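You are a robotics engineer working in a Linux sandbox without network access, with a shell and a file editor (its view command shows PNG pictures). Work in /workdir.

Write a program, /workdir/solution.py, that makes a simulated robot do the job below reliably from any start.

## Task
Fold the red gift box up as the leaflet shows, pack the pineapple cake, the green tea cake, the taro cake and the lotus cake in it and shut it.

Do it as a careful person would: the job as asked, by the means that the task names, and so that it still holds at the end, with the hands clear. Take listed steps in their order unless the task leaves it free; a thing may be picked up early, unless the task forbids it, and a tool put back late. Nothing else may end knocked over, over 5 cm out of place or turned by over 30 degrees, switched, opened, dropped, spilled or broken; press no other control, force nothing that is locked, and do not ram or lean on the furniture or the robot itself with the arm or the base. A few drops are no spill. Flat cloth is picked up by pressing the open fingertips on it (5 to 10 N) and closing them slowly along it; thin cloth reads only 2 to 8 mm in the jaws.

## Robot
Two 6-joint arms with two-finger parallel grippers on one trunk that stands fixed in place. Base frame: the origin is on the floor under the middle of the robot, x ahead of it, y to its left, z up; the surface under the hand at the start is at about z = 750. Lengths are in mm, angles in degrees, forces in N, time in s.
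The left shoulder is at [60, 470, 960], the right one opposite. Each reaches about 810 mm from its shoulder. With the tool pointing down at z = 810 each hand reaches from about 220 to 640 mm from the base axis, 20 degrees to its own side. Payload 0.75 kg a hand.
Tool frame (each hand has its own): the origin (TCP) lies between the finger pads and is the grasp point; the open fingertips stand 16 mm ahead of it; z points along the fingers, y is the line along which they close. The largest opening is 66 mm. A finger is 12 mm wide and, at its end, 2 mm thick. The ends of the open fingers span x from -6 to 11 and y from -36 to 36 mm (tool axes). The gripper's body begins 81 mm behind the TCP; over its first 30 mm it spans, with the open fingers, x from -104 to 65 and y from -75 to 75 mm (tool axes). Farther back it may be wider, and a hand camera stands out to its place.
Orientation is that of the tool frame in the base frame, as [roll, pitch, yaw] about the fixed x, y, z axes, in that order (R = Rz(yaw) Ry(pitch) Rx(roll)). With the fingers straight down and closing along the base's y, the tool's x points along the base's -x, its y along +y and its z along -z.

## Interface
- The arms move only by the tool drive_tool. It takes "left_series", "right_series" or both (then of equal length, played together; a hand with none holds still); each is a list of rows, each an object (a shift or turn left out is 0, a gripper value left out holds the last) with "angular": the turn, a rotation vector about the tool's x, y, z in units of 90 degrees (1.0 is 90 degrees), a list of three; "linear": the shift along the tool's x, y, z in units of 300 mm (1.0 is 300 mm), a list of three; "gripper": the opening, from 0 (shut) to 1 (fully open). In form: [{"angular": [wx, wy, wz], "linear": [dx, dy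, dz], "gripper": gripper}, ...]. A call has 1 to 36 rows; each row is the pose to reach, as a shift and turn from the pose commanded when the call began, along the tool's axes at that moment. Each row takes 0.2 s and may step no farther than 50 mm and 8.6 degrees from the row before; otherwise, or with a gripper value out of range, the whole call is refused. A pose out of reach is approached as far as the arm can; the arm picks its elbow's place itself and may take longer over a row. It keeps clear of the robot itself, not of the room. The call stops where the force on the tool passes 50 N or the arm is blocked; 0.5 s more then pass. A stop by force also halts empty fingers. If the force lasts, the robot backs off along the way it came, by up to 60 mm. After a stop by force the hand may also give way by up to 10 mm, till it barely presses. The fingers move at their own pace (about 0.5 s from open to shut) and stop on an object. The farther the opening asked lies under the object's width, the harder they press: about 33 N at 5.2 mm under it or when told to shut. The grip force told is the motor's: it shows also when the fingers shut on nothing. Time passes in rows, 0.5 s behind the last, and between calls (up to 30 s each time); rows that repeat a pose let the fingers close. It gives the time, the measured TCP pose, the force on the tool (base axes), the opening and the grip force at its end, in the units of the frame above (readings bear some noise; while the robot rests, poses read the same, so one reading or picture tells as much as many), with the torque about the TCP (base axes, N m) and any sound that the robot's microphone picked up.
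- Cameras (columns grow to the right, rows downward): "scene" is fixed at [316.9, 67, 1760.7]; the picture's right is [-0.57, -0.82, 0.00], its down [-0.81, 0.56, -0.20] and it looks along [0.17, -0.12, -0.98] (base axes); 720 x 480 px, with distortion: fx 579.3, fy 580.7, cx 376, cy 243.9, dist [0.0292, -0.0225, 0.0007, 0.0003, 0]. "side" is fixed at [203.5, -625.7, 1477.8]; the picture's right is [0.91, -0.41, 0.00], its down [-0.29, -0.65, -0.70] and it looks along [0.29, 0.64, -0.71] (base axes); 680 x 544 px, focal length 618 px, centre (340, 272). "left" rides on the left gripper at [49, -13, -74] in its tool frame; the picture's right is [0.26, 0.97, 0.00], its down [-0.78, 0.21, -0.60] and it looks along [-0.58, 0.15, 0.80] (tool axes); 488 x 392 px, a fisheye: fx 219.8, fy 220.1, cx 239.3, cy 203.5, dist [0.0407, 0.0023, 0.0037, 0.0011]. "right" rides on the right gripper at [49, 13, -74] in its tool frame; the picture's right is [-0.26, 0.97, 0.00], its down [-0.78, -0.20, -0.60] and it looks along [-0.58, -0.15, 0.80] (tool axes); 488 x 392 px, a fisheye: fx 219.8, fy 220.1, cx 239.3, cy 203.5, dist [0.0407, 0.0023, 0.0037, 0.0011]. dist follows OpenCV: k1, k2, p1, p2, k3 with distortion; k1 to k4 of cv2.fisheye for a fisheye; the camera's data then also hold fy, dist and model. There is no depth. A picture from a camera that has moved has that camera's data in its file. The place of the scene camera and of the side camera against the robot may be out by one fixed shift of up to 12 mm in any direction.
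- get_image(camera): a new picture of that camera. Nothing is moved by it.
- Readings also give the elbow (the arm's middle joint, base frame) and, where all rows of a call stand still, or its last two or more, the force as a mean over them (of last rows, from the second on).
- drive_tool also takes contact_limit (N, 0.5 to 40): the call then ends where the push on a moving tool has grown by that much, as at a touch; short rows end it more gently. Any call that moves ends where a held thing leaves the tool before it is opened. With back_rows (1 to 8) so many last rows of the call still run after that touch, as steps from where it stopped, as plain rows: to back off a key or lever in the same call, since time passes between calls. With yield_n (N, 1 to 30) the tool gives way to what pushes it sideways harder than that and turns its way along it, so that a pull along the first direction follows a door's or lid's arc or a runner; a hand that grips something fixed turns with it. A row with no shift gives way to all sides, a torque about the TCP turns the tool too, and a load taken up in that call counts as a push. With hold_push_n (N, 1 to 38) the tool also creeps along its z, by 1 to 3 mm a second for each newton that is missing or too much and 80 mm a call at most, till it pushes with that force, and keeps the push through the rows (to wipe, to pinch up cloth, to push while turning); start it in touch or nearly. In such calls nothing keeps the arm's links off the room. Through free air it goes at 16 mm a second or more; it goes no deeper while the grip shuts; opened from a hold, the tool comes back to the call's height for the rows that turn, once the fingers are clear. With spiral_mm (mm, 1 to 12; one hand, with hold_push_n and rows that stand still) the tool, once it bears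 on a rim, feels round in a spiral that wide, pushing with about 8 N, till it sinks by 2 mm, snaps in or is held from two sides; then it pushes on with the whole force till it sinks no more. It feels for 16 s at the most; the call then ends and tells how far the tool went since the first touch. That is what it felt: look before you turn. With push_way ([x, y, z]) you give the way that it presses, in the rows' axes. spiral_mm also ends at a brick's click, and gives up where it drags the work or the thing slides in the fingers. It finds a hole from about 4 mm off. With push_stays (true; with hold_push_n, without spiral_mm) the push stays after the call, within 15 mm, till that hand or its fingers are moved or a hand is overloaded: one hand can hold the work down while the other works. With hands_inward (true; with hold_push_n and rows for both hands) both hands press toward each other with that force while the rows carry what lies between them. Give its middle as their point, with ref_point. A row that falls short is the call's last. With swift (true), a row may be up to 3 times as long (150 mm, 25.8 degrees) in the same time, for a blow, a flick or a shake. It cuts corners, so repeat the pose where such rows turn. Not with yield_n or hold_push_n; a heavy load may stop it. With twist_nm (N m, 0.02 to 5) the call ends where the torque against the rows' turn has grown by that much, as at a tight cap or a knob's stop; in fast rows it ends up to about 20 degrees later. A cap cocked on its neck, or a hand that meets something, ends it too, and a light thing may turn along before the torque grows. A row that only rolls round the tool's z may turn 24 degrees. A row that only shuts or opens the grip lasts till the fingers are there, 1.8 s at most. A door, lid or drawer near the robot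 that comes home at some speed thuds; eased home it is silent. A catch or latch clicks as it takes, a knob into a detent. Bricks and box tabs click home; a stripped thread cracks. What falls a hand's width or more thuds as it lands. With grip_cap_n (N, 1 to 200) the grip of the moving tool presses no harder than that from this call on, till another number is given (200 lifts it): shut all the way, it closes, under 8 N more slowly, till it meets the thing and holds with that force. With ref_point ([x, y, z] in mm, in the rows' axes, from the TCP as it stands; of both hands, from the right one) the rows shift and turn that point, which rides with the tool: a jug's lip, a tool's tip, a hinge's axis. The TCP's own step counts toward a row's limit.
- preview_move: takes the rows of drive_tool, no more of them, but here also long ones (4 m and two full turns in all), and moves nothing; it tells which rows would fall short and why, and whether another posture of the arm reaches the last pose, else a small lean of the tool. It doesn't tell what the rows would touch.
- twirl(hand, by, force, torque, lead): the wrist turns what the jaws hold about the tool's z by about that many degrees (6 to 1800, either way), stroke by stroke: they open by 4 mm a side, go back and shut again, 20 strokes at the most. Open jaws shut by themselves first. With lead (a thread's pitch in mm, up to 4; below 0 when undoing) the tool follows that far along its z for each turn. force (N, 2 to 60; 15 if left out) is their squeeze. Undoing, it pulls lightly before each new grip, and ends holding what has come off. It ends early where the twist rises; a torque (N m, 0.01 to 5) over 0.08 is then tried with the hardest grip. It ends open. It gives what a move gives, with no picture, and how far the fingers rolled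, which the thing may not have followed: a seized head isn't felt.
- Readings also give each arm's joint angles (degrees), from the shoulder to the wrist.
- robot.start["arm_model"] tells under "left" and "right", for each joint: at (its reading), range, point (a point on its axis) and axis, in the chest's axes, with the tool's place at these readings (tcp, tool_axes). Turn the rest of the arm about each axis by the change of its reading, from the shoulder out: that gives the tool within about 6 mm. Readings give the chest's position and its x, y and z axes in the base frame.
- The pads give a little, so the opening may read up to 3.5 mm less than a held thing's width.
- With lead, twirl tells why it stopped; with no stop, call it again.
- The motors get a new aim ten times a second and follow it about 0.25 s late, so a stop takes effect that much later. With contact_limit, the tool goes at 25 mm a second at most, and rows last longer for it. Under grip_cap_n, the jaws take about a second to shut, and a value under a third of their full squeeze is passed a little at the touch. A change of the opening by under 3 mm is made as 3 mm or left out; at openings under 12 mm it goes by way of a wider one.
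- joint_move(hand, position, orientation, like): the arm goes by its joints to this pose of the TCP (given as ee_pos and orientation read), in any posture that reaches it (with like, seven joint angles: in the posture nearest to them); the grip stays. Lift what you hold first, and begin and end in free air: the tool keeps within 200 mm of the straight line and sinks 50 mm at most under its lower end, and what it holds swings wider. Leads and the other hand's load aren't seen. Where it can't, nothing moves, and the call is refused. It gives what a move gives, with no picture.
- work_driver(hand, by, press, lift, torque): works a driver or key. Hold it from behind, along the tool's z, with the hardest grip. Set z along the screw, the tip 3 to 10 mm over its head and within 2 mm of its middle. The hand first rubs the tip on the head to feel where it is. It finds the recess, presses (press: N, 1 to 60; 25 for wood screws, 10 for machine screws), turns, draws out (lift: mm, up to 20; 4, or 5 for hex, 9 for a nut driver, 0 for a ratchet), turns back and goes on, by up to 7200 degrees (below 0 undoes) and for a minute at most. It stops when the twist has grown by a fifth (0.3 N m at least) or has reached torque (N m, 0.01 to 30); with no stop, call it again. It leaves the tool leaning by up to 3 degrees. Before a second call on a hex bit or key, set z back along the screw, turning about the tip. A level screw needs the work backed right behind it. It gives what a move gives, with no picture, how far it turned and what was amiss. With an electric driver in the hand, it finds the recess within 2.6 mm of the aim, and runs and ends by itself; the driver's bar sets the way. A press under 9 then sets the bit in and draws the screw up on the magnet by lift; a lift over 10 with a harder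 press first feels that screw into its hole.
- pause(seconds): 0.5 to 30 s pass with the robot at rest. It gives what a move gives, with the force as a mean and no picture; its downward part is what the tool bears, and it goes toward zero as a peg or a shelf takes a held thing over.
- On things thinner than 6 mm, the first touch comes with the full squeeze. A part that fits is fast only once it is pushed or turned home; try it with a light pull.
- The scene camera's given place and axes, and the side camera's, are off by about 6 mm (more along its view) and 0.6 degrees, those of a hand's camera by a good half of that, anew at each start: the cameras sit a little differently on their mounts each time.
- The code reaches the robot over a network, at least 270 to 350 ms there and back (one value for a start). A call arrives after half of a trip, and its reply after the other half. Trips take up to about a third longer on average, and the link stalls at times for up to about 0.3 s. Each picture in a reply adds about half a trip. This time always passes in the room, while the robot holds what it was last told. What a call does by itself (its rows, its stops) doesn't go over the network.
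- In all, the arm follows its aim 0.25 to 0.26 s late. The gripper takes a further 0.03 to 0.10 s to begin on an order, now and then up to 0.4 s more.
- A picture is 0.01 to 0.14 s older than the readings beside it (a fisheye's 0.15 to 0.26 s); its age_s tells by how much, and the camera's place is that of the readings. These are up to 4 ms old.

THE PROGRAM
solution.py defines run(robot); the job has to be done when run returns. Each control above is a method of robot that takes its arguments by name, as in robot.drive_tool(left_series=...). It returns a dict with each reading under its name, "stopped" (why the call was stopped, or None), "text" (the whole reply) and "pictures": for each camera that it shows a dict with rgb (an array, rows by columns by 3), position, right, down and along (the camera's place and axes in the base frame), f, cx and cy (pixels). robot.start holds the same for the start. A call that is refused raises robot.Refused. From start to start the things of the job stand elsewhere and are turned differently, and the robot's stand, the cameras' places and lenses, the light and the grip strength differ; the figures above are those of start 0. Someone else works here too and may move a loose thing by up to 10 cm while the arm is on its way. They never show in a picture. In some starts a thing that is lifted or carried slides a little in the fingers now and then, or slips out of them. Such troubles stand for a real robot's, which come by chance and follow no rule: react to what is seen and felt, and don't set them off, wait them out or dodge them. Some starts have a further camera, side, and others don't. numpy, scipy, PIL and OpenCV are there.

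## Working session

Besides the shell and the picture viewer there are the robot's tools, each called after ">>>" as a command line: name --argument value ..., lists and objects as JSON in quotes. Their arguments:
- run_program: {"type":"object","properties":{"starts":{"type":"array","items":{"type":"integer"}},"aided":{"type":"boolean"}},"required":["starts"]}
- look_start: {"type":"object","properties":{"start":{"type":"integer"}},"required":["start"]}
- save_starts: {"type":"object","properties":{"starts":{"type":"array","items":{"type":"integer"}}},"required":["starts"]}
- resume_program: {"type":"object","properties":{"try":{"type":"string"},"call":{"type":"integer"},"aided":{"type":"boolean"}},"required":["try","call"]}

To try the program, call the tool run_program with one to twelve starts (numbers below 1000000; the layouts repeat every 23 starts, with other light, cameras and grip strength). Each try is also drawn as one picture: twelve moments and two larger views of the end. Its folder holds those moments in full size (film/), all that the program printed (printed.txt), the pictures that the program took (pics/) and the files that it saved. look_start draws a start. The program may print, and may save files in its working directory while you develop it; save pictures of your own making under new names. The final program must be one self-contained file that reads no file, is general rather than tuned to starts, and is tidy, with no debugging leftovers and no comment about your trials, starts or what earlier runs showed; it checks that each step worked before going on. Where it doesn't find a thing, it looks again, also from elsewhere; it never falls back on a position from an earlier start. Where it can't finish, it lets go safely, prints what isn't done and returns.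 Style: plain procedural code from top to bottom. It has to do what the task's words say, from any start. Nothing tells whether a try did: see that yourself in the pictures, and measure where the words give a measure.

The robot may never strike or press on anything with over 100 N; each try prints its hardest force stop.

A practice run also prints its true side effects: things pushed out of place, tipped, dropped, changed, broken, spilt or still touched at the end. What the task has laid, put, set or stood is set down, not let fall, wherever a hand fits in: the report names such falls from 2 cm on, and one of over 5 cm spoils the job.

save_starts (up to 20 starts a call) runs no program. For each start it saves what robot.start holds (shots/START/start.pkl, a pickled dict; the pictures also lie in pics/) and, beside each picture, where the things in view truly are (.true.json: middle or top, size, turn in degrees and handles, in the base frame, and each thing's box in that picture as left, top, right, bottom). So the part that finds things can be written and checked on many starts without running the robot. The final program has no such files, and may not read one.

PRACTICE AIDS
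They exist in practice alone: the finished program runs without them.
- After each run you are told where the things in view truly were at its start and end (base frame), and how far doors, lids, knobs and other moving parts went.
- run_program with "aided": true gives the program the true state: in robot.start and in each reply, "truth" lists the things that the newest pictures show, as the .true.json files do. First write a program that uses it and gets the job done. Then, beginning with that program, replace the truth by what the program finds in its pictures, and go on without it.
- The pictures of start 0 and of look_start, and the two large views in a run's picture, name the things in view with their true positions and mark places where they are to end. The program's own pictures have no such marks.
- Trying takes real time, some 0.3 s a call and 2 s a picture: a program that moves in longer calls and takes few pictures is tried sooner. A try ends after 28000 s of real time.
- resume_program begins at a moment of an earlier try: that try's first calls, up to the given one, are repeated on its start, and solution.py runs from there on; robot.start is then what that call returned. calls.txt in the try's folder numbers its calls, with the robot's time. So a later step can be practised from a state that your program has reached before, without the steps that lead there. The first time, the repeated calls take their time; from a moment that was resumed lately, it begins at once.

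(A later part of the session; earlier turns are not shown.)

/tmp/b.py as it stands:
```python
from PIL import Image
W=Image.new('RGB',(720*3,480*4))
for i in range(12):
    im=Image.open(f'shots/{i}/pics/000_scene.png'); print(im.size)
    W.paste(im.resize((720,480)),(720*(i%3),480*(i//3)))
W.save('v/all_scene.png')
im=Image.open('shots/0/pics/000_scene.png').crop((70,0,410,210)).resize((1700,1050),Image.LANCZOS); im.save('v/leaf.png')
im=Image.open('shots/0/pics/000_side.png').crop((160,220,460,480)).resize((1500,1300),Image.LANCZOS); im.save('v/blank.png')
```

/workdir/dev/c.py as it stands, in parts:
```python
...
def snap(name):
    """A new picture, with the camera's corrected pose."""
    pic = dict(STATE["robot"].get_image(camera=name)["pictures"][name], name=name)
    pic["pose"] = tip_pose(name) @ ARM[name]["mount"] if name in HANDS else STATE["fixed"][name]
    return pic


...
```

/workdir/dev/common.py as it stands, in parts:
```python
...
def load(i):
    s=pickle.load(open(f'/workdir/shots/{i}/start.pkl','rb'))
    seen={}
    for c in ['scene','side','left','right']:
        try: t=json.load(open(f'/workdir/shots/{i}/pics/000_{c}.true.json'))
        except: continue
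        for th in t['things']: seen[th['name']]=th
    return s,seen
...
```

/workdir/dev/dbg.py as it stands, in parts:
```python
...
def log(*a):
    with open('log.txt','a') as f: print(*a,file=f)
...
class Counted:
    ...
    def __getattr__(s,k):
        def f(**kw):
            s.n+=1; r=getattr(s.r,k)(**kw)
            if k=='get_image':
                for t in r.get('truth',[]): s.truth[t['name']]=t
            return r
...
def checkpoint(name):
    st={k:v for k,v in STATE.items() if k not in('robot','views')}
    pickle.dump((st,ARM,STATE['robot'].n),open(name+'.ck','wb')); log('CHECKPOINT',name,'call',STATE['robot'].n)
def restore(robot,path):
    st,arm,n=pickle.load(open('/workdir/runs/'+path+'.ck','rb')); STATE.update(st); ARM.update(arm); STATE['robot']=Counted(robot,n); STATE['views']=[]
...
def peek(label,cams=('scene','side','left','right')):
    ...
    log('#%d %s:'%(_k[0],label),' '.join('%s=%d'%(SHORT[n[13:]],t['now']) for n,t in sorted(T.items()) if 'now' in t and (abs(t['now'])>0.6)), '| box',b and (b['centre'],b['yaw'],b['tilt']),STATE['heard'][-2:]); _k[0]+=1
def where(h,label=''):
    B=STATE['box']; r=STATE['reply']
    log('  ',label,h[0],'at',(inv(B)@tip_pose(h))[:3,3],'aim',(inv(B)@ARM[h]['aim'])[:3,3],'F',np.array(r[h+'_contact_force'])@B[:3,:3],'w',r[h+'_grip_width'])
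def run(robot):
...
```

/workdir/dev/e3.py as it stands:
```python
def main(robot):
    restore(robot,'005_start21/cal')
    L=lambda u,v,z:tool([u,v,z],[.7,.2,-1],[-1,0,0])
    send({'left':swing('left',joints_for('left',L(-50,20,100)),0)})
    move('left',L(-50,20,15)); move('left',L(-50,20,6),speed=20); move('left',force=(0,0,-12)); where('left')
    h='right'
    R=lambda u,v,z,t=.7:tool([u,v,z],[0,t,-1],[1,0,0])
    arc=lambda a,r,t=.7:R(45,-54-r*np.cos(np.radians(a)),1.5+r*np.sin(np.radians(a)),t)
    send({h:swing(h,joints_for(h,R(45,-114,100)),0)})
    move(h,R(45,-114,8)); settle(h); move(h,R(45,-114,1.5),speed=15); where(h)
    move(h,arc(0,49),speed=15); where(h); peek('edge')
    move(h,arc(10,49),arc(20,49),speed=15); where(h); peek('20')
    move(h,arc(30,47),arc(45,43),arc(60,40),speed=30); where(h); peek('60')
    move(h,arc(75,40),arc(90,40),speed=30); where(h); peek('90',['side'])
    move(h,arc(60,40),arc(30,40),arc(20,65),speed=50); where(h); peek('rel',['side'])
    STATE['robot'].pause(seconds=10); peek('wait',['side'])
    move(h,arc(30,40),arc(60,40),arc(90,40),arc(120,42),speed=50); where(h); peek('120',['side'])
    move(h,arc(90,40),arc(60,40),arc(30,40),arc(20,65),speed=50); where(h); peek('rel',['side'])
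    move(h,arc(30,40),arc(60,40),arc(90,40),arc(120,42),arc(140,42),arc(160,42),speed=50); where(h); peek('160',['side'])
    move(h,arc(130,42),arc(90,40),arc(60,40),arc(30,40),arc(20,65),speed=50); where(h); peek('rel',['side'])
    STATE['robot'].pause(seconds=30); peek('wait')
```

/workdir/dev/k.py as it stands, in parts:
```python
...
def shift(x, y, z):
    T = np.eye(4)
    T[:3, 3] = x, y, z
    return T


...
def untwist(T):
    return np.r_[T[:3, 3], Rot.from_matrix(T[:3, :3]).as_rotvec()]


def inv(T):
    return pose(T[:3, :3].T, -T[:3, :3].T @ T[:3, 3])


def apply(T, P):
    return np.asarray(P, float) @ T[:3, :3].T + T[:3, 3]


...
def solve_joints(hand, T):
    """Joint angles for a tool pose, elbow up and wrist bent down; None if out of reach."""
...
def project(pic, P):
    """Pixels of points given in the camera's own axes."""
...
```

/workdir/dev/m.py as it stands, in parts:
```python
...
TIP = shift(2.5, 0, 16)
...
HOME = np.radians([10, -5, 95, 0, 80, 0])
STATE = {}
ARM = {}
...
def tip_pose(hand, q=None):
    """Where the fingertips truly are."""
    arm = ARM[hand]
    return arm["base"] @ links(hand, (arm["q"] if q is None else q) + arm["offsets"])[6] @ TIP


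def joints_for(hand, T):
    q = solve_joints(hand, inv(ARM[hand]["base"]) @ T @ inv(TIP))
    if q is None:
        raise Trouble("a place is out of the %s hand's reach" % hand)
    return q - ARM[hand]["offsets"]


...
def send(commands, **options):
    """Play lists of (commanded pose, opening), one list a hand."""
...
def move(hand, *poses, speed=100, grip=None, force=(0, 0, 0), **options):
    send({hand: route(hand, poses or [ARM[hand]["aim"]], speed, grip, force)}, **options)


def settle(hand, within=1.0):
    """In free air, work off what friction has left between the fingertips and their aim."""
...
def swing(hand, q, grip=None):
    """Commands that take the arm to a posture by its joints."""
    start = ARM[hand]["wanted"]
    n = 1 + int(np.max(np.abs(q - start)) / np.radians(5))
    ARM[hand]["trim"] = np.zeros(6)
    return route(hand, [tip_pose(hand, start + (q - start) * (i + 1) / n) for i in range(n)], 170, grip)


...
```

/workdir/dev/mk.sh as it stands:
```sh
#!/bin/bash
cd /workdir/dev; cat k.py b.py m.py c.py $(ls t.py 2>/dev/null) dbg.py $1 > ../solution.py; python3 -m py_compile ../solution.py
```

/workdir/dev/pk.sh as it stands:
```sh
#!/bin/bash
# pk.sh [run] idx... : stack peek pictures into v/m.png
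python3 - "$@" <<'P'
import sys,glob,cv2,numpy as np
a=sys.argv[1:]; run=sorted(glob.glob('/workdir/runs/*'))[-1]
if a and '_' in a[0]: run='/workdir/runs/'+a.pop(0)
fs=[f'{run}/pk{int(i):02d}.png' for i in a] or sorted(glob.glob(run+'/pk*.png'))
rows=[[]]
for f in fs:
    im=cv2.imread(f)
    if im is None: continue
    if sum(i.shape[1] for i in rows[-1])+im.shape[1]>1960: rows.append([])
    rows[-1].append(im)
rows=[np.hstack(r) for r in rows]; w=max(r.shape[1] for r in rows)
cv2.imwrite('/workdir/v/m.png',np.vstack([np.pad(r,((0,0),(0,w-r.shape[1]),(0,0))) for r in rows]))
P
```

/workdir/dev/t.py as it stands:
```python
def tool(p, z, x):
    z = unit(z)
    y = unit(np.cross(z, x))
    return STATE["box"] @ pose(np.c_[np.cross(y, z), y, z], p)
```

View /workdir/v/m.png

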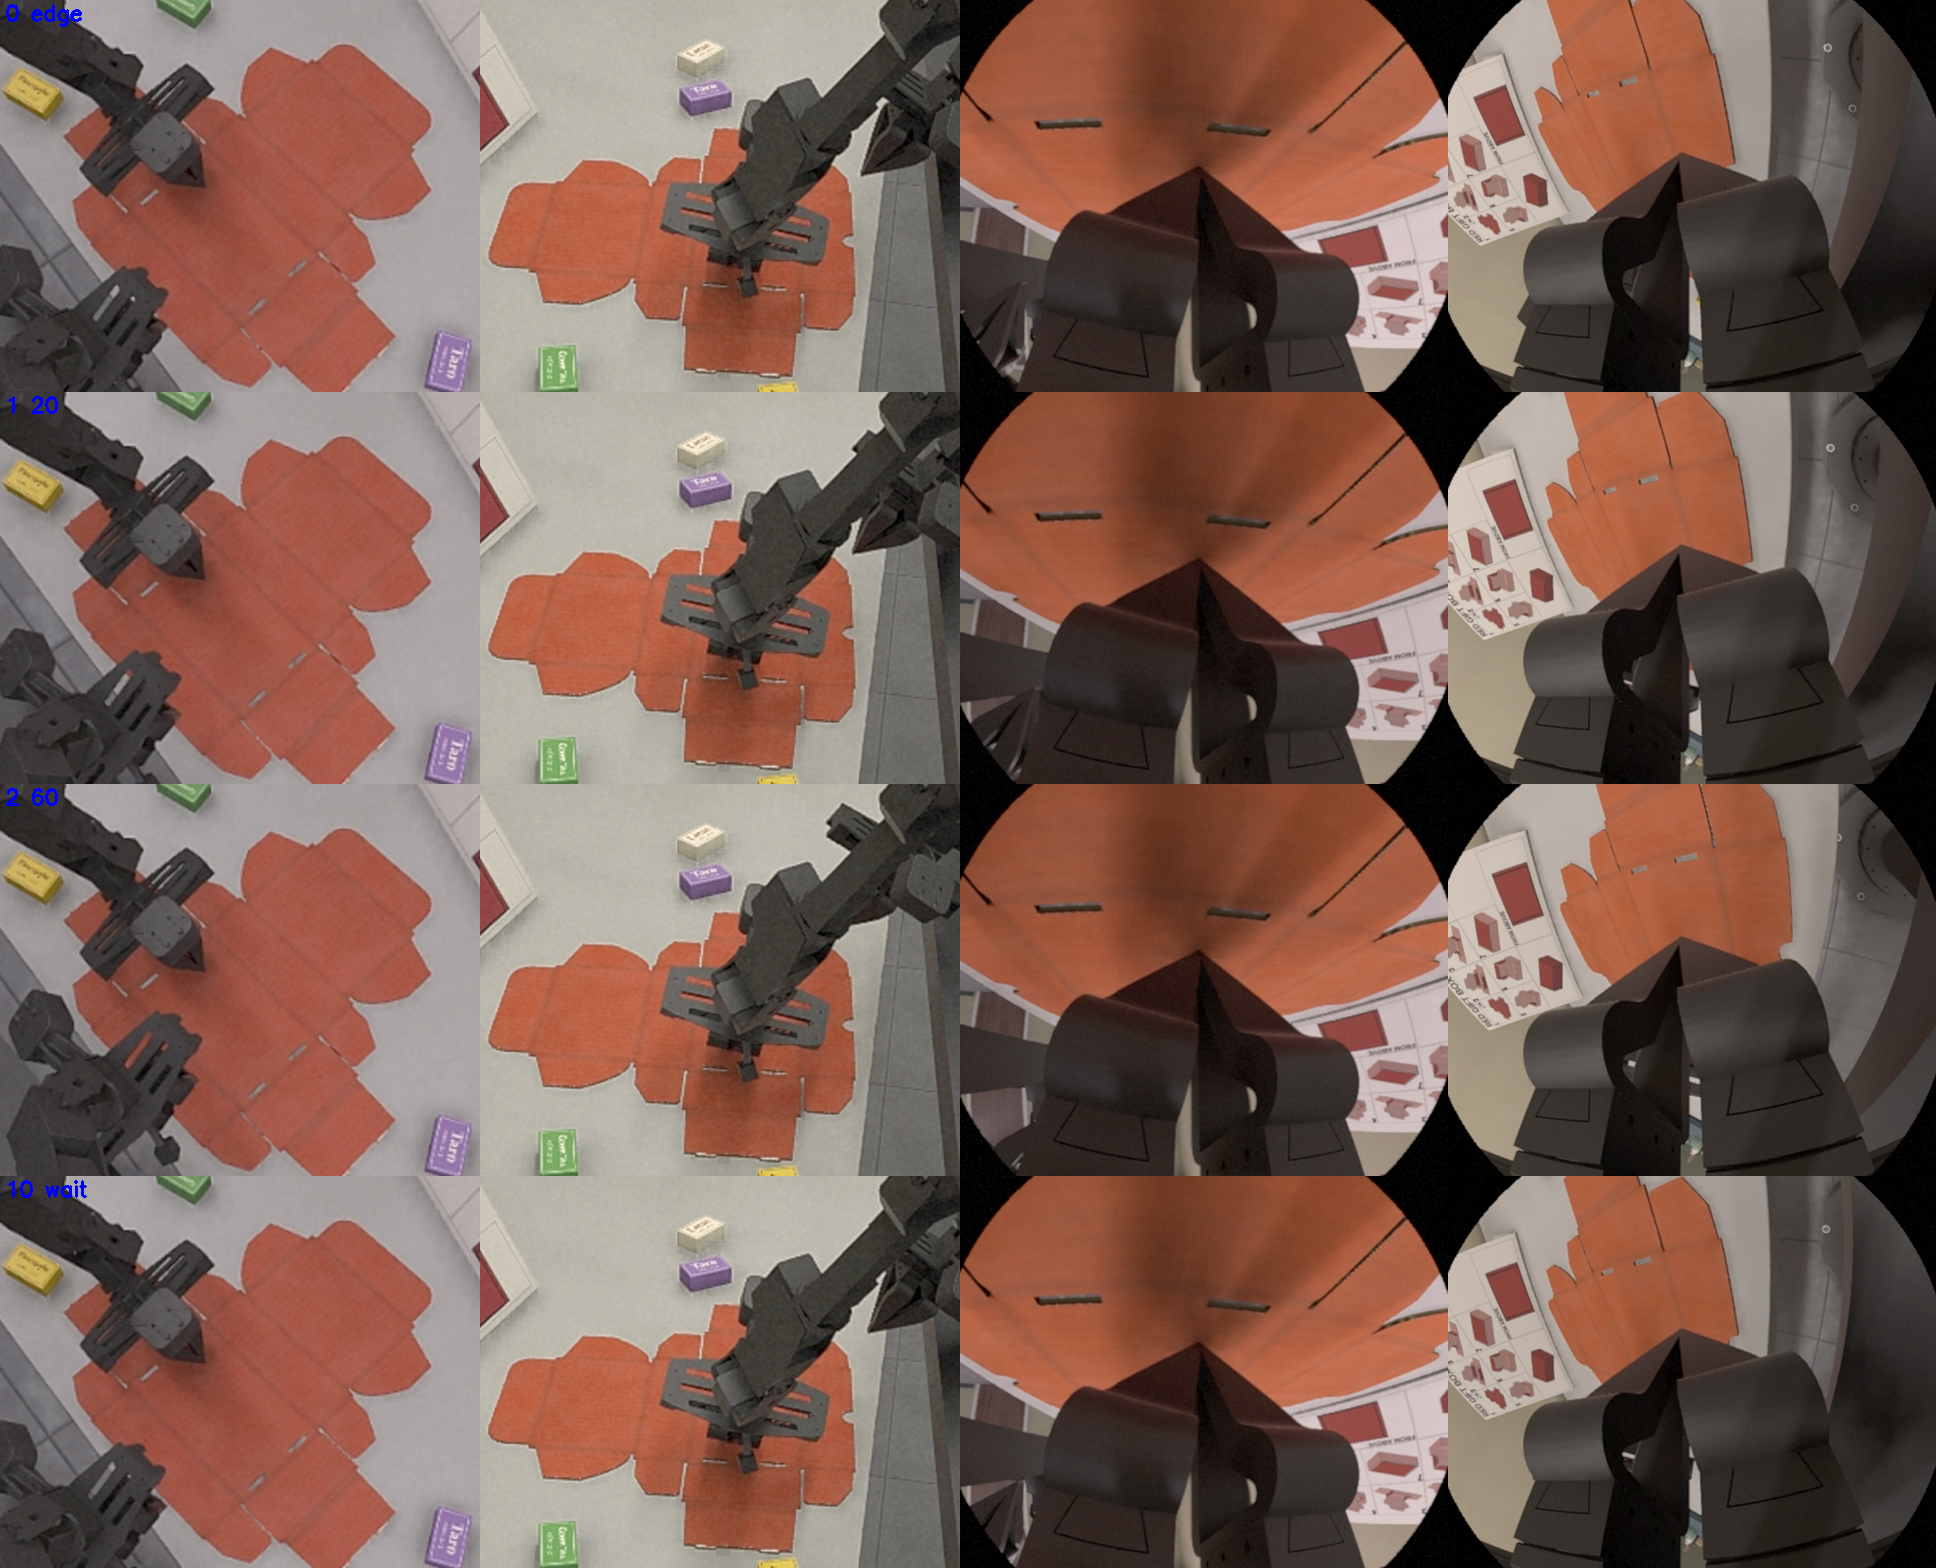

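```bash
cd /workdir; python3 - <<'E'
s=open('dev/dbg.py').read()
s=s.replace("""            if k=='get_image':""","""            if k in('drive_tool','joint_move','pause'):
                for l in r['text'].splitlines():
                    if not l.startswith(('clock','left_','right_','chest','left joints allow','right joints allow')): log('   !',s.n,l)
            if k=='get_image':""")
open('dev/dbg.py','w').write(s)
s=open('dev/e3.py').read()
s=s.replace("""    R=lambda u,v,z,t=.7:tool([u,v,z],[0,t,-1],[1,0,0])
""","""    R=lambda u,v,z,t=.7:tool([u,v,z],[0,t,-1],[1,0,0])
    v=untwist(inv(ARM[h]['command'])@R(45,-114,0)@inv(TIP)); log(STATE['robot'].preview_move(right_series=[{'linear':list(v[:3]/300),'angular':list(v[3:]/(np.pi/2))}])['text'])
    R=lambda u,v,z,t=.7:tool([u,v,z],[0,-.1,-1],[1,0,0])
""").replace("peek('edge')","peek('edge',['right'])").replace("peek('20')","peek('20',['right'])").replace("peek('60')","peek('60',['right','side'])")
open('dev/e3.py','w').write(s)
E
dev/mk.sh e3.py
```

```text
(no output)
```

>>> resume_program --try "005_start21" --call 43 --aided true

```text
start 21: the program ran to its end; ended at 176 s after 36 calls; force stops 0; side effects: gift box is still touched; picture: runs/007_start21/film.png
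truly, at the start (base frame, mm): red gift box middle [356.0, 37.0, 748.0], turned -89.0 degrees; pineapple cake middle [311.0, 292.0, 757.0], turned -75.0 degrees; red gift box inside top [360.0, 37.0, 749.0], turned -89.0 degrees; green tea cake middle [508.0, 267.0, 757.0], turned 103.0 degrees; taro cake middle [426.0, -216.0, 757.0], turned -149.0 degrees; lotus cake middle [440.0, -312.0, 757.0], turned -125.0 degrees; red gift box right inner wall middle [360.0, -137.0, 748.0], turned to 0.0 degrees (shut 90.0, open 0.0); red gift box right wall top middle [359.0, -108.0, 748.0], turned to 0.0 degrees (shut 90.0, open 0.0); red gift box right outer wall middle [359.0, -78.0, 748.0], turned to -0.0 degrees (shut 90.0, open 0.0); red gift box right front ear middle [280.0, -73.0, 748.0], turned to -0.0 degrees (shut 90.0, open 0.0); red gift box right back ear middle [438.0, -70.0, 748.0], turned to 0.0 degrees (shut 90.0, open 0.0); red gift box front wall middle [276.0, 35.0, 748.0], turned to 0.0 degrees (shut 90.0, open 0.0); red gift box left front ear middle [275.0, 144.0, 748.0], turned to -0.0 degrees (shut 90.0, open 0.0); red gift box left outer wall middle [354.0, 152.0, 748.0], turned to -0.0 degrees (shut 90.0, open 0.0); red gift box left wall top middle [353.0, 182.0, 748.0], turned to 0.0 degrees (shut 90.0, open 0.0); red gift box left inner wall middle [353.0, 211.0, 748.0], turned to 0.0 degrees (shut 90.0, open 0.0)
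truly, at the end (base frame, mm): red gift box middle [370.0, 43.0, 748.0], turned -87.0 degrees; pineapple cake middle [311.0, 292.0, 757.0], turned -75.0 degrees; red gift box inside top [374.0, 44.0, 749.0], turned -87.0 degrees; green tea cake middle [508.0, 267.0, 757.0], turned 103.0 degrees; taro cake middle [426.0, -216.0, 757.0], turned -149.0 degrees; lotus cake middle [440.0, -312.0, 757.0], turned -125.0 degrees; red gift box left outer wall middle [363.0, 158.0, 748.0], turned to 0.0 degrees (shut 90.0, open 0.0); red gift box front wall middle [290.0, 39.0, 748.0], turned to 1.0 degrees (shut 90.0, open 0.0); red gift box left back ear middle [443.0, 156.0, 748.0], turned to 0.0 degrees (shut 90.0, open 0.0); red gift box back wall middle [451.0, 48.0, 748.0], turned to 0.0 degrees (shut 90.0, open 0.0); red gift box right front ear middle [298.0, -70.0, 748.0], turned to 0.0 degrees (shut 90.0, open 0.0); red gift box left wall top middle [361.0, 188.0, 748.0], turned to -0.0 degrees (shut 90.0, open 0.0); red gift box left front ear middle [285.0, 147.0, 748.0], turned to 0.0 degrees (shut 90.0, open 0.0); red gift box left inner wall middle [360.0, 217.0, 748.0], turned to -0.0 degrees (shut 90.0, open 0.0); red gift box left lid wing middle [524.0, 149.0, 748.0], turned to 0.0 degrees (shut 90.0, open 0.0); red gift box right outer wall middle [377.0, -71.0, 748.0], turned to 0.1 degrees (shut 90.0, open 0.0)
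truly, parts that move: red gift box right inner wall turns from 90 (shut) to 0 (open) degrees: 0 at the start, 0 to 0 on the way, 0 at the end; red gift box right wall top turns from 90 (shut) to 0 (open) degrees: 0 at the start, 0 to 0 on the way, 0 at the end; red gift box right outer wall turns from 90 (shut) to 0 (open) degrees: -0 at the start, -0 to 0.1 on the way, 0.1 at the end; red gift box right front ear turns from 90 (shut) to 0 (open) degrees: -0 at the start, -0 to -0 on the way, 0 at the end; red gift box right back ear turns from 90 (shut) to 0 (open) degrees: 0 at the start, 0 to 0 on the way, 0 at the end; red gift box front wall turns from 90 (shut) to 0 (open) degrees: 0 at the start, 0 to 1.1 on the way, 1 at the end; red gift box left front ear turns from 90 (shut) to 0 (open) degrees: -0 at the start, -0 to -0 on the way, 0 at the end; red gift box left outer wall turns from 90 (shut) to 0 (open) degrees: -0 at the start, -0 to -0 on the way, 0 at the end
```

```bash
cd /workdir; cat $(ls -d runs/* | tail -1)/log.txt; dev/pk.sh 0 1 2 3 6 8 9
```

```text
    l at [-48.1  20.5   7.1] aim [-50.  20.   6.] F [-1.7 -3.4 14.4] w 0.0
right hand would fall short: row 1 (row 1: the arm would meet the robot's body; short by 93.0 mm and 15.0 degrees; no clear posture reaches the last pose from here)
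    r at [  44.8 -114.3    2.8] aim [  45.  -114.     1.5] F [-2.1  1.   2.4] w 0.0
    r at [  44.6 -107.8    1.5] aim [  45.  -103.     1.5] F [ 9.2 -5.8  3.5] w 0.0
#0 edge:  | box ([357.0, 36.0, 748.0], -89.0, 0) []
    r at [ 45.7 -99.9  18.1] aim [  45.  -100.    18.3] F [-0.2  0.2 -3.9] w 0.0
#1 20: front=1 | box ([357.0, 36.0, 748.0], -89.0, 0) []
    r at [ 44.8 -74.5  36.3] aim [ 45.  -74.   36.1] F [ 7.9 -4.9  0.6] w 0.0
#2 60: front=1 | box ([357.0, 36.0, 748.0], -89.0, 0) []
    r at [ 40.4 -66.9  40.8] aim [ 45.  -54.   41.5] F [ 9.7 -9.4  1.7] w 0.0
#3 90: front=1 | box ([358.0, 37.0, 748.0], -89.0, 0) []
    r at [  44.9 -114.6   24.3] aim [  45.  -115.1   23.7] F [-7.7  4.2 -4.1] w 0.0
#4 rel: front=1 | box ([358.0, 37.0, 748.0], -89.0, 0) []
#5 wait: front=1 | box ([358.0, 37.0, 748.0], -89.0, 0) []
    r at [ 35.3 -54.3  38.8] aim [ 45.  -33.   37.9] F [ 12.4 -12.4   2.7] w 0.0
#6 120: front=1 | box ([366.0, 41.0, 748.0], -87.0, 0) []
    r at [  45.  -115.7   24. ] aim [  45.  -115.1   23.7] F [-8.1  4.1 -3.2] w 0.0
#7 rel: front=1 | box ([366.0, 41.0, 748.0], -87.0, 0) []
    r at [ 26.7 -44.8  20.7] aim [ 45.  -14.5  15.9] F [  6.7 -13.3   5.3] w 0.0
#8 160: front=1 | box ([370.0, 44.0, 748.0], -87.0, 0) []
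    r at [  44.7 -115.    23.2] aim [  45.  -115.1   23.7] F [-8.4  3.4 -2.7] w 0.0
#9 rel: front=1 | box ([370.0, 44.0, 748.0], -87.0, 0) []
#10 wait: front=1 | box ([370.0, 43.0, 748.0], -87.0, 0) []
```

View /workdir/v/m.png

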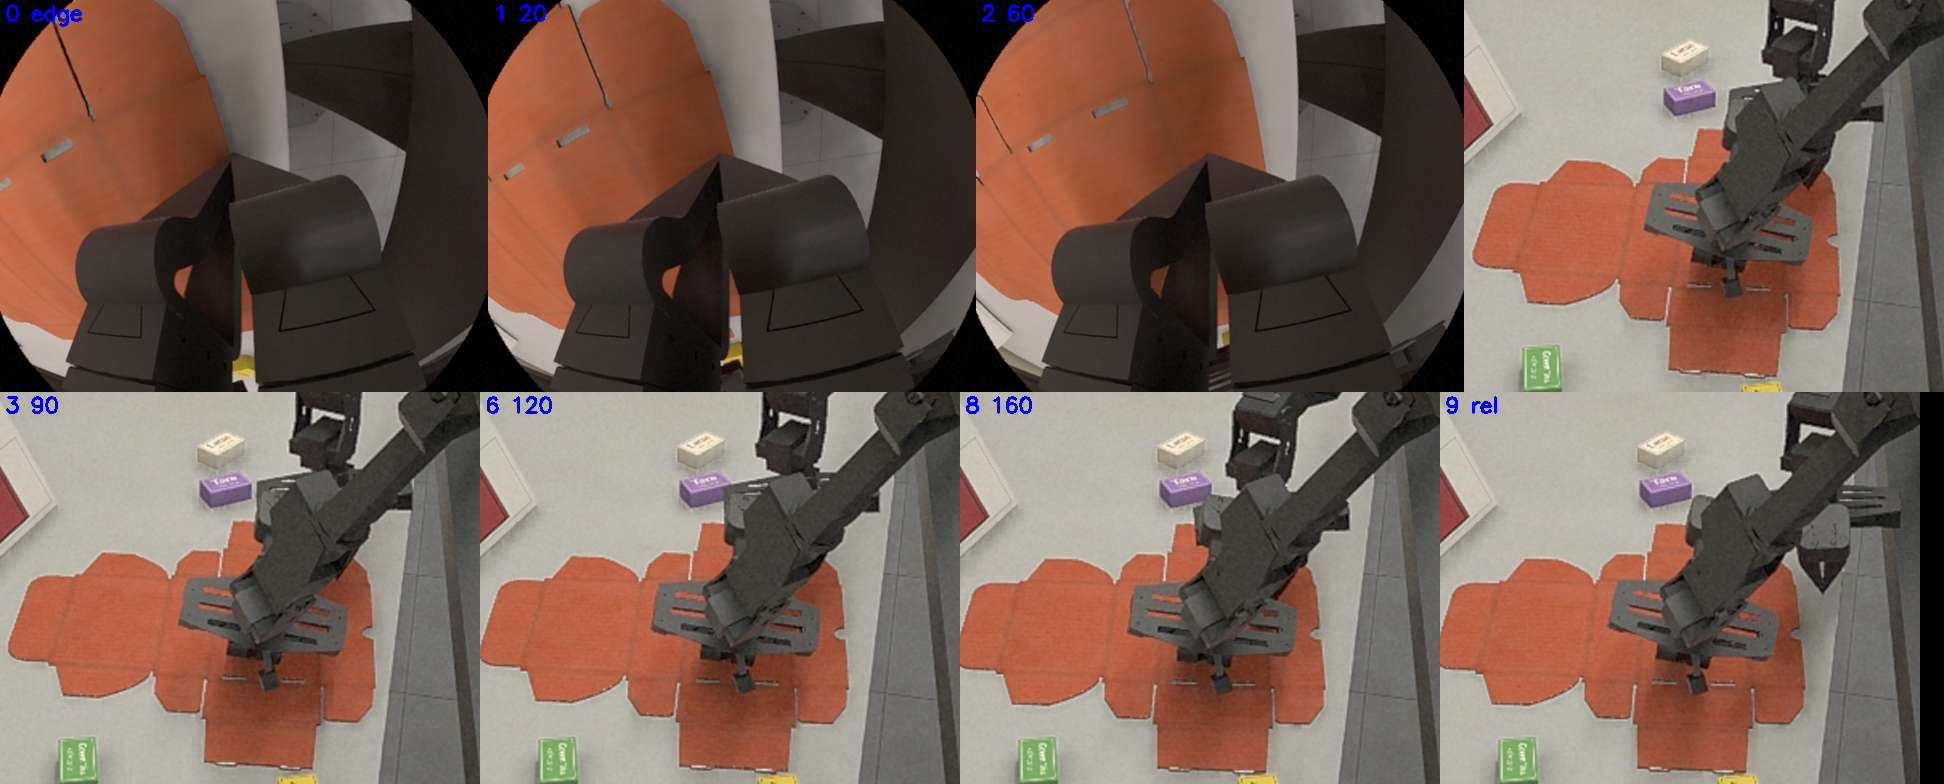

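```bash
cd /workdir
cat > dev/e4.py <<'E'
def main(robot):
    restore(robot,'005_start21/cal')
    send({'right':swing('right',joints_for('right',tool([45,0,195],[0,0,-1],[1,0,0])),66)})
    out=[]
    q=joints_for('left',tool([0,0,130],[.85,.5,-.15],[0,0,-1]))
    for a in range(-150,151,30):
        q[5]=np.radians(a); rows=swing('left',q.copy(),0); send({'left':rows+rows[-1:]*2})
        out.append((snap('right'),tip_pose('left')))
    pickle.dump(out,open('carve.pkl','wb'))
    send({'right':swing('right',HOME)})
    L=lambda u,v,z:tool([u,v,z],[.9,.4,-1],[-1,0,0])
    send({'left':swing('left',joints_for('left',L(-20,0,130)),0)})
    move('left',L(-20,0,15)); move('left',L(-20,0,6),speed=20); move('left',force=(0,0,-12)); where('left')
    checkpoint('held')
    h='right'
    R=lambda u,z,t=1.0:tool([u,0,z],[-t,0,-1],[0,-1,0])@shift(0,33*np.sign(tool([u,0,z],[-t,0,-1],[0,-1,0])[2,1]),0)
    arc=lambda a,r,t=1.0:R(88.3+r*np.cos(np.radians(a)),1.5+r*np.sin(np.radians(a)),t)
    send({h:swing(h,joints_for(h,R(208,100)),66)})
    move(h,R(208,8)); settle(h); move(h,R(208,1),speed=15); where(h)
    for u in (200,197,194,190,185):
        move(h,R(u,1),speed=15); where(h)
    peek('edge',['right','side'])
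    move(h,arc(5,100),speed=15); where(h); peek('5',['right','side'])
    move(h,arc(15,100),speed=15); where(h); peek('15',['right','side'])
    move(h,arc(30,95),speed=15); where(h); peek('30',['right','side'])
E
dev/mk.sh e4.py
```

```text
(no output)
```

>>> resume_program --try "005_start21" --call 43 --aided true

```text
start 21: the program ran to its end; ended at 169 s after 47 calls; force stops 1, the hardest at 50 N; side effects: none; picture: runs/008_start21/film.png
truly, at the start (base frame, mm): red gift box middle [356.0, 37.0, 748.0], turned -89.0 degrees; pineapple cake middle [311.0, 292.0, 757.0], turned -75.0 degrees; red gift box inside top [360.0, 37.0, 749.0], turned -89.0 degrees; green tea cake middle [508.0, 267.0, 757.0], turned 103.0 degrees; taro cake middle [426.0, -216.0, 757.0], turned -149.0 degrees; lotus cake middle [440.0, -312.0, 757.0], turned -125.0 degrees; red gift box right inner wall middle [360.0, -137.0, 748.0], turned to 0.0 degrees (shut 90.0, open 0.0); red gift box right wall top middle [359.0, -108.0, 748.0], turned to 0.0 degrees (shut 90.0, open 0.0); red gift box right outer wall middle [359.0, -78.0, 748.0], turned to -0.0 degrees (shut 90.0, open 0.0); red gift box right front ear middle [280.0, -73.0, 748.0], turned to -0.0 degrees (shut 90.0, open 0.0); red gift box right back ear middle [438.0, -70.0, 748.0], turned to 0.0 degrees (shut 90.0, open 0.0); red gift box front wall middle [276.0, 35.0, 748.0], turned to 0.0 degrees (shut 90.0, open 0.0); red gift box left front ear middle [275.0, 144.0, 748.0], turned to -0.0 degrees (shut 90.0, open 0.0); red gift box left outer wall middle [354.0, 152.0, 748.0], turned to -0.0 degrees (shut 90.0, open 0.0); red gift box left wall top middle [353.0, 182.0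, 748.0], turned to 0.0 degrees (shut 90.0, open 0.0); red gift box left inner wall middle [353.0, 211.0, 748.0], turned to 0.0 degrees (shut 90.0, open 0.0)
truly, at the end (base frame, mm): red gift box middle [356.0, 37.0, 748.0], turned -89.0 degrees; pineapple cake middle [311.0, 292.0, 757.0], turned -75.0 degrees; red gift box inside top [360.0, 37.0, 749.0], turned -89.0 degrees; green tea cake middle [508.0, 267.0, 757.0], turned 103.0 degrees; taro cake middle [426.0, -216.0, 757.0], turned -149.0 degrees; lotus cake middle [440.0, -312.0, 757.0], turned -125.0 degrees; red gift box right inner wall middle [360.0, -137.0, 748.0], turned to 0.0 degrees (shut 90.0, open 0.0); red gift box right wall top middle [359.0, -108.0, 748.0], turned to 0.0 degrees (shut 90.0, open 0.0); red gift box left outer wall middle [354.0, 152.0, 748.0], turned to -0.0 degrees (shut 90.0, open 0.0); red gift box right outer wall middle [359.0, -78.0, 748.0], turned to -0.0 degrees (shut 90.0, open 0.0); red gift box front wall middle [276.0, 35.0, 748.0], turned to 0.0 degrees (shut 90.0, open 0.0); red gift box back wall middle [437.0, 39.0, 748.0], turned to -0.0 degrees (shut 90.0, open 0.0); red gift box left front ear middle [275.0, 144.0, 748.0], turned to -0.0 degrees (shut 90.0, open 0.0); red gift box left wall top middle [353.0, 182.0, 748.0], turned to 0.0 degrees (shut 90.0, open 0.0); red gift box left back ear middle [433.0, 147.0, 748.0], turned to 0.0 degrees (shut 90.0, open 0.0); red gift box right back ear middle [438.0, -70.0, 748.0], turned to 0.0 degrees (shut 90.0, open 0.0)
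truly, parts that move: red gift box right inner wall turns from 90 (shut) to 0 (open) degrees: 0 at the start, 0 to 0 on the way, 0 at the end; red gift box right wall top turns from 90 (shut) to 0 (open) degrees: 0 at the start, 0 to 0 on the way, 0 at the end; red gift box right outer wall turns from 90 (shut) to 0 (open) degrees: -0 at the start, -0 to -0 on the way, -0 at the end; red gift box right front ear turns from 90 (shut) to 0 (open) degrees: -0 at the start, -0 to -0 on the way, -0 at the end; red gift box right back ear turns from 90 (shut) to 0 (open) degrees: 0 at the start, 0 to 0 on the way, 0 at the end; red gift box front wall turns from 90 (shut) to 0 (open) degrees: 0 at the start, 0 to 0 on the way, 0 at the end; red gift box left front ear turns from 90 (shut) to 0 (open) degrees: -0 at the start, -0 to -0 on the way, -0 at the end; red gift box left outer wall turns from 90 (shut) to 0 (open) degrees: -0 at the start, -0 to -0 on the way, -0 at the end
EXC
```

```bash
cd /workdir; cat $(ls -d runs/* | tail -1)/log.txt; dev/pk.sh; cat > /tmp/carve.py <<'E'
import pickle,glob
exec(open('/workdir/dev/k.py').read())
out=pickle.load(open(sorted(glob.glob('/workdir/runs/*/carve.pkl'))[-1],'rb'))
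xs=np.arange(-120,80,1.);ys=np.arange(-90,90.1,1.);zs=np.arange(-190,6,2.)
G=np.stack(np.meshgrid(xs,ys,zs,indexing='ij'),-1).reshape(len(xs),-1,3).astype(np.float32)
cnt=0
for pic,T in out:
    uv=project(pic,apply(inv(pic['pose'])@T,G)).astype(np.float32)
    r=cv2.remap(pic['rgb'][...,0],uv[...,0],uv[...,1],1)
    cnt=cnt+(r>125)
V=(cnt==0).reshape(len(xs),len(ys),len(zs))
for k in range(len(zs)-1,-1,-1):
    if (zs[k]>-12 or zs[k]%10==0) and V[:,:,k].any():
        i,j=np.nonzero(V[:,:,k]); print(zs[k],'x',xs[i.min()],xs[i.max()],'y',ys[j.min()],ys[j.max()],end=' | ')
a=np.vstack([np.clip(V.sum(1)*5+V.any(1)*60,0,255),np.clip(V.sum(0)*3+V.any(0)*60,0,255)]).astype(np.uint8)
a=cv2.cvtColor(cv2.resize(a,(392,784),interpolation=0),cv2.COLOR_GRAY2BGR)
b=np.vstack([np.hstack([out[i][0]['rgb'][...,::-1] for i in r]) for r in ((2,5),(8,10))])
cv2.imwrite('/workdir/v/c.png',np.hstack([a,b]))
E
python3 /tmp/carve.py
```

```text
   ! 76 left hand out of reach, approached as far as the arm can: row 6 (row 6: joint 6 at its end (1 is at the shoulder); short by 13.0 mm and 1.0 degrees)
    l at [-28.2  -0.6  13.9] aim [-20.   0.   6.] F [ 0.4 -0.1  1.5] w 0.0
CHECKPOINT held call 78
    r at [183.5  -0.6  25.1] aim [184.7   0.   24.3] F [ 4.5 -5.3  6. ] w 66.0
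    r at [182.8   0.9  25.4] aim [176.7   0.   24.3] F [ 14.5 -11.9  14.1] w 66.0
    r at [182.5   1.6  25.2] aim [173.7   0.   24.3] F [ 19.  -14.1  18.1] w 66.0
    r at [182.2   2.   25.2] aim [170.7   0.   24.3] F [ 22.2 -16.6  22.1] w 66.0
    r at [182.    2.8  24.8] aim [166.7   0.   24.3] F [ 29.7 -21.9  28.8] w 66.0
   ! 90 stops so far: 1, the hardest at 50 N
   ! 90 stopped in row 2 (right hand): the force on the tool passed its limit at 50 N (the readings are from after the stop); the commanded pose is now the measured one
Traceback (most recent call last):
  File "solution.py", line 590, in run
    try: main(robot)
         ~~~~^^^^^^^
  File "solution.py", line 612, in main
    move(h,R(u,1),speed=15); where(h)
    ~~~~^^^^^^^^^^^^^^^^^^^
  File "solution.py", line 368, in move
    send({hand: route(hand, poses or [ARM[hand]["aim"]], speed, grip, force)}, **options)
    ~~~~^^^^^^^^^^^^^^^^^^^^^^^^^^^^^^^^^^^^^^^^^^^^^^^^^^^^^^^^^^^^^^^^^^^^^^^^^^^^^^^^^
  File "solution.py", line 346, in send
    raise Trouble("a move was stopped: %s" % reply["stopped"])
<run_path>.Trouble: a move was stopped: stopped in row 2 (right hand): the force on the tool passed its limit at 50 N (the readings are from after the stop); the commanded pose is now the measured one

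2.0 x -10.0 13.0 y -15.0 10.0 | 0.0 x -15.0 11.0 y -14.0 6.0 | -2.0 x -12.0 10.0 y -12.0 13.0 | -4.0 x -10.0 8.0 y -9.0 11.0 | -6.0 x -8.0 8.0 y -7.0 9.0 | -8.0 x -9.0 9.0 y -7.0 9.0 | -10.0 x -10.0 9.0 y -8.0 10.0 | -20.0 x -14.0 13.0 y -13.0 16.0 | -30.0 x -20.0 17.0 y -20.0 22.0 | -40.0 x -24.0 19.0 y -23.0 31.0 | -50.0 x -28.0 25.0 y -27.0 29.0 | -60.0 x -30.0 25.0 y -30.0 29.0 | -70.0 x -34.0 25.0 y -40.0 33.0 | -80.0 x -36.0 48.0 y -61.0 60.0 | -90.0 x -72.0 56.0 y -75.0 75.0 | -100.0 x -89.0 61.0 y -77.0 77.0 | -110.0 x -104.0 57.0 y -76.0 77.0 | -120.0 x -114.0 53.0 y -78.0 79.0 | -130.0 x -120.0 55.0 y -85.0 90.0 | -140.0 x -120.0 67.0 y -87.0 90.0 | -150.0 x -120.0 79.0 y -90.0 90.0 | -160.0 x -120.0 79.0 y -90.0 90.0 | -170.0 x -120.0 79.0 y -90.0 90.0 | -180.0 x -120.0 79.0 y -90.0 90.0 | -190.0 x -120.0 79.0 y -90.0 90.0 | Traceback (most recent call last):
  File "<stdin>", line 11, in <module>
    return _nx.concatenate(arrs, 1, dtype=dtype, casting=casting)
           ~~~~~~~~~~~~~~~^^^^^^^^^^^^^^^^^^^^^^^^^^^^^^^^^^^^^^^
ValueError: need at least one array to concatenate
```

View /workdir/v/m.png

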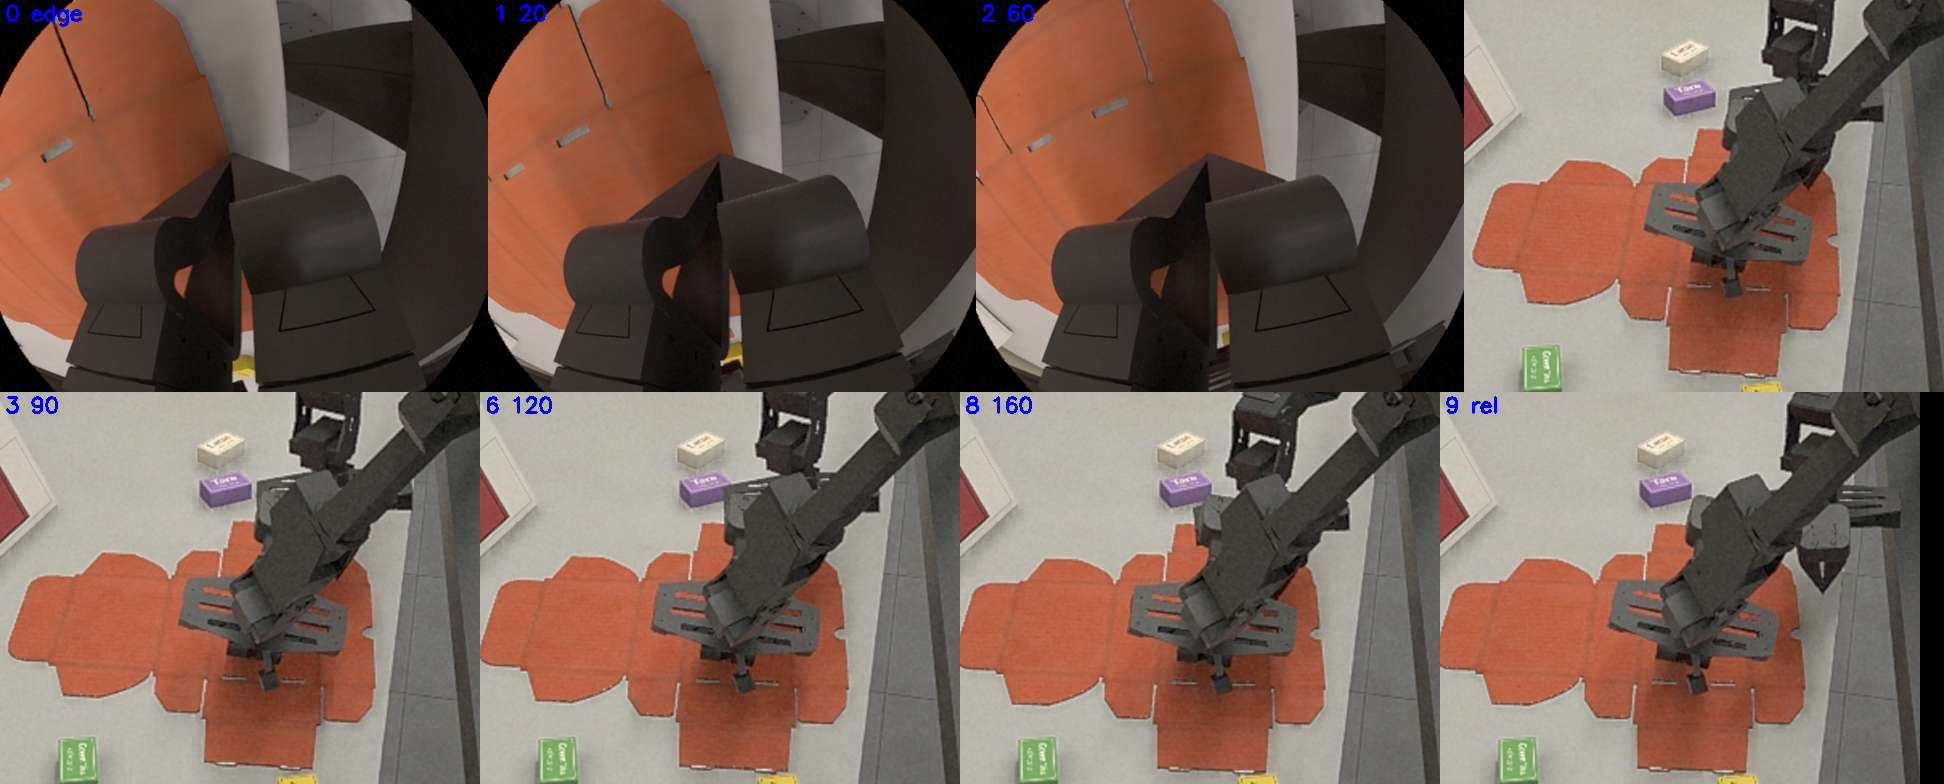

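View /workdir/v/c.png

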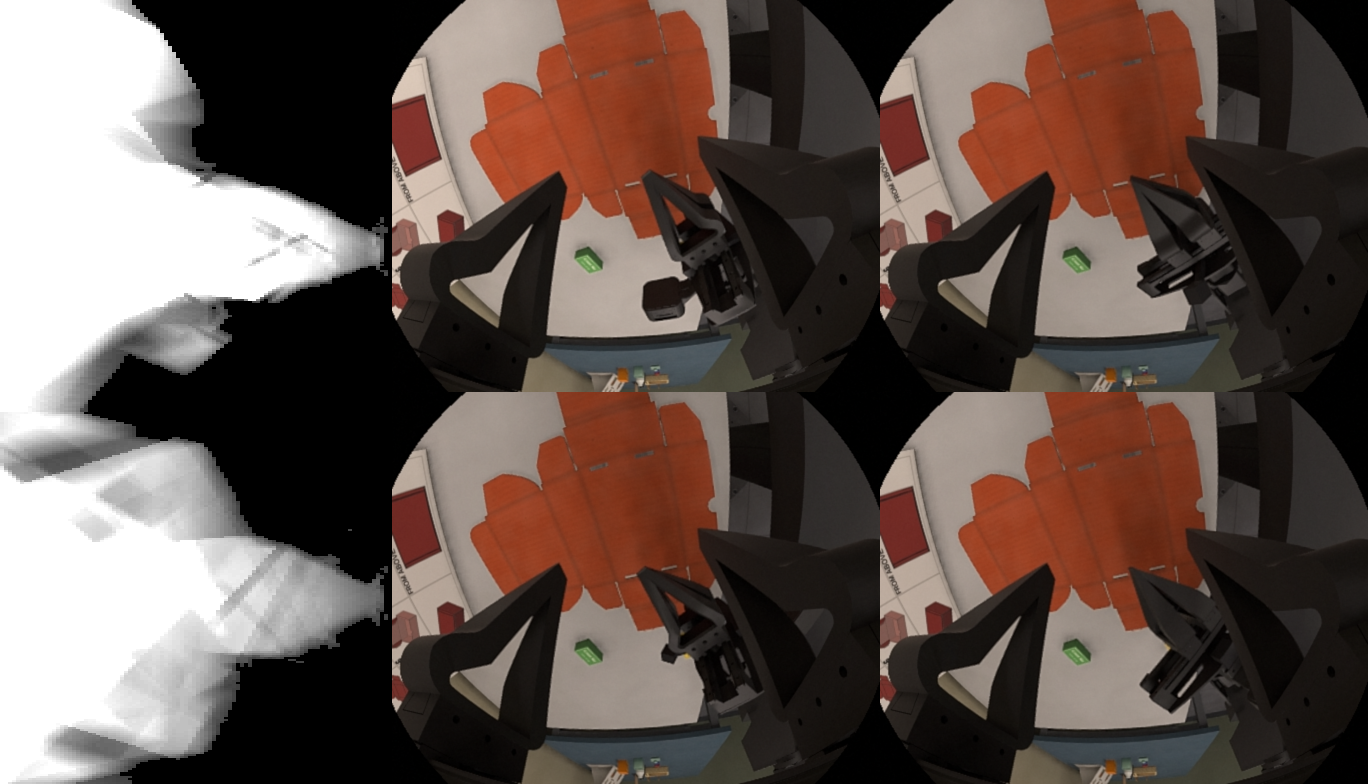

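```bash
cd /workdir
python3 - <<'E'
s=open('dev/dbg.py').read()
s=s.replace("def where(h,label=''):\n","def where(h,label=''):\n    with open('wh.pkl','ab') as f: pickle.dump((h,label,solve_joints(h,ARM[h]['command']),ARM[h]['q'],STATE['reply'][h+'_contact_force'],STATE['reply'][h+'_torque']),f)\n")
open('dev/dbg.py','w').write(s)
E
cat > dev/e4.py <<'E'
def main(robot):
    restore(robot,'005_start21/cal')
    L=lambda u,v,z:tool([u,v,z],[.9,.4,-1],[-1,0,0])
    send({'left':swing('left',joints_for('left',L(-60,0,130)),0)})
    move('left',L(-60,0,15)); move('left',L(-60,0,6),speed=20); move('left',force=(0,0,-15)); where('left')
    h='right'
    R=lambda u,z,t=1.0:tool([u,0,z],[-t,0,-1],[0,-1,0])@shift(0,33*np.sign(tool([u,0,z],[-t,0,-1],[0,-1,0])[2,1]),0)
    arc=lambda a,r,t=1.0:R(88.3+r*np.cos(np.radians(a)),1.5+r*np.sin(np.radians(a)),t)
    send({h:swing(h,joints_for(h,R(208,100)),66)})
    checkpoint('held')
    U=STATE['box'][:3,0]
    move(h,R(202,8)); settle(h); move(h,R(202,1),speed=15); where(h)
    move(h,R(199,1.5),speed=15,force=-6*U); where(h)
    move(h,R(199,5),speed=15,force=-6*U); where(h)
    peek('edge',['right'])
    move(h,R(198,12),speed=15,force=-6*U); where(h); peek('12',['right'])
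    move(h,R(194,20),speed=15,force=-4*U); where(h); peek('20',['right'])
    move(h,R(175,20),speed=15); where(h); peek('in',['right'])
    move(h,R(160,20),speed=15); where(h); peek('in',['right','side'])
    move(h,R(140,35),speed=30); where(h); peek('in',['right','side'])
E
dev/mk.sh e4.py
```

```text
(no output)
```

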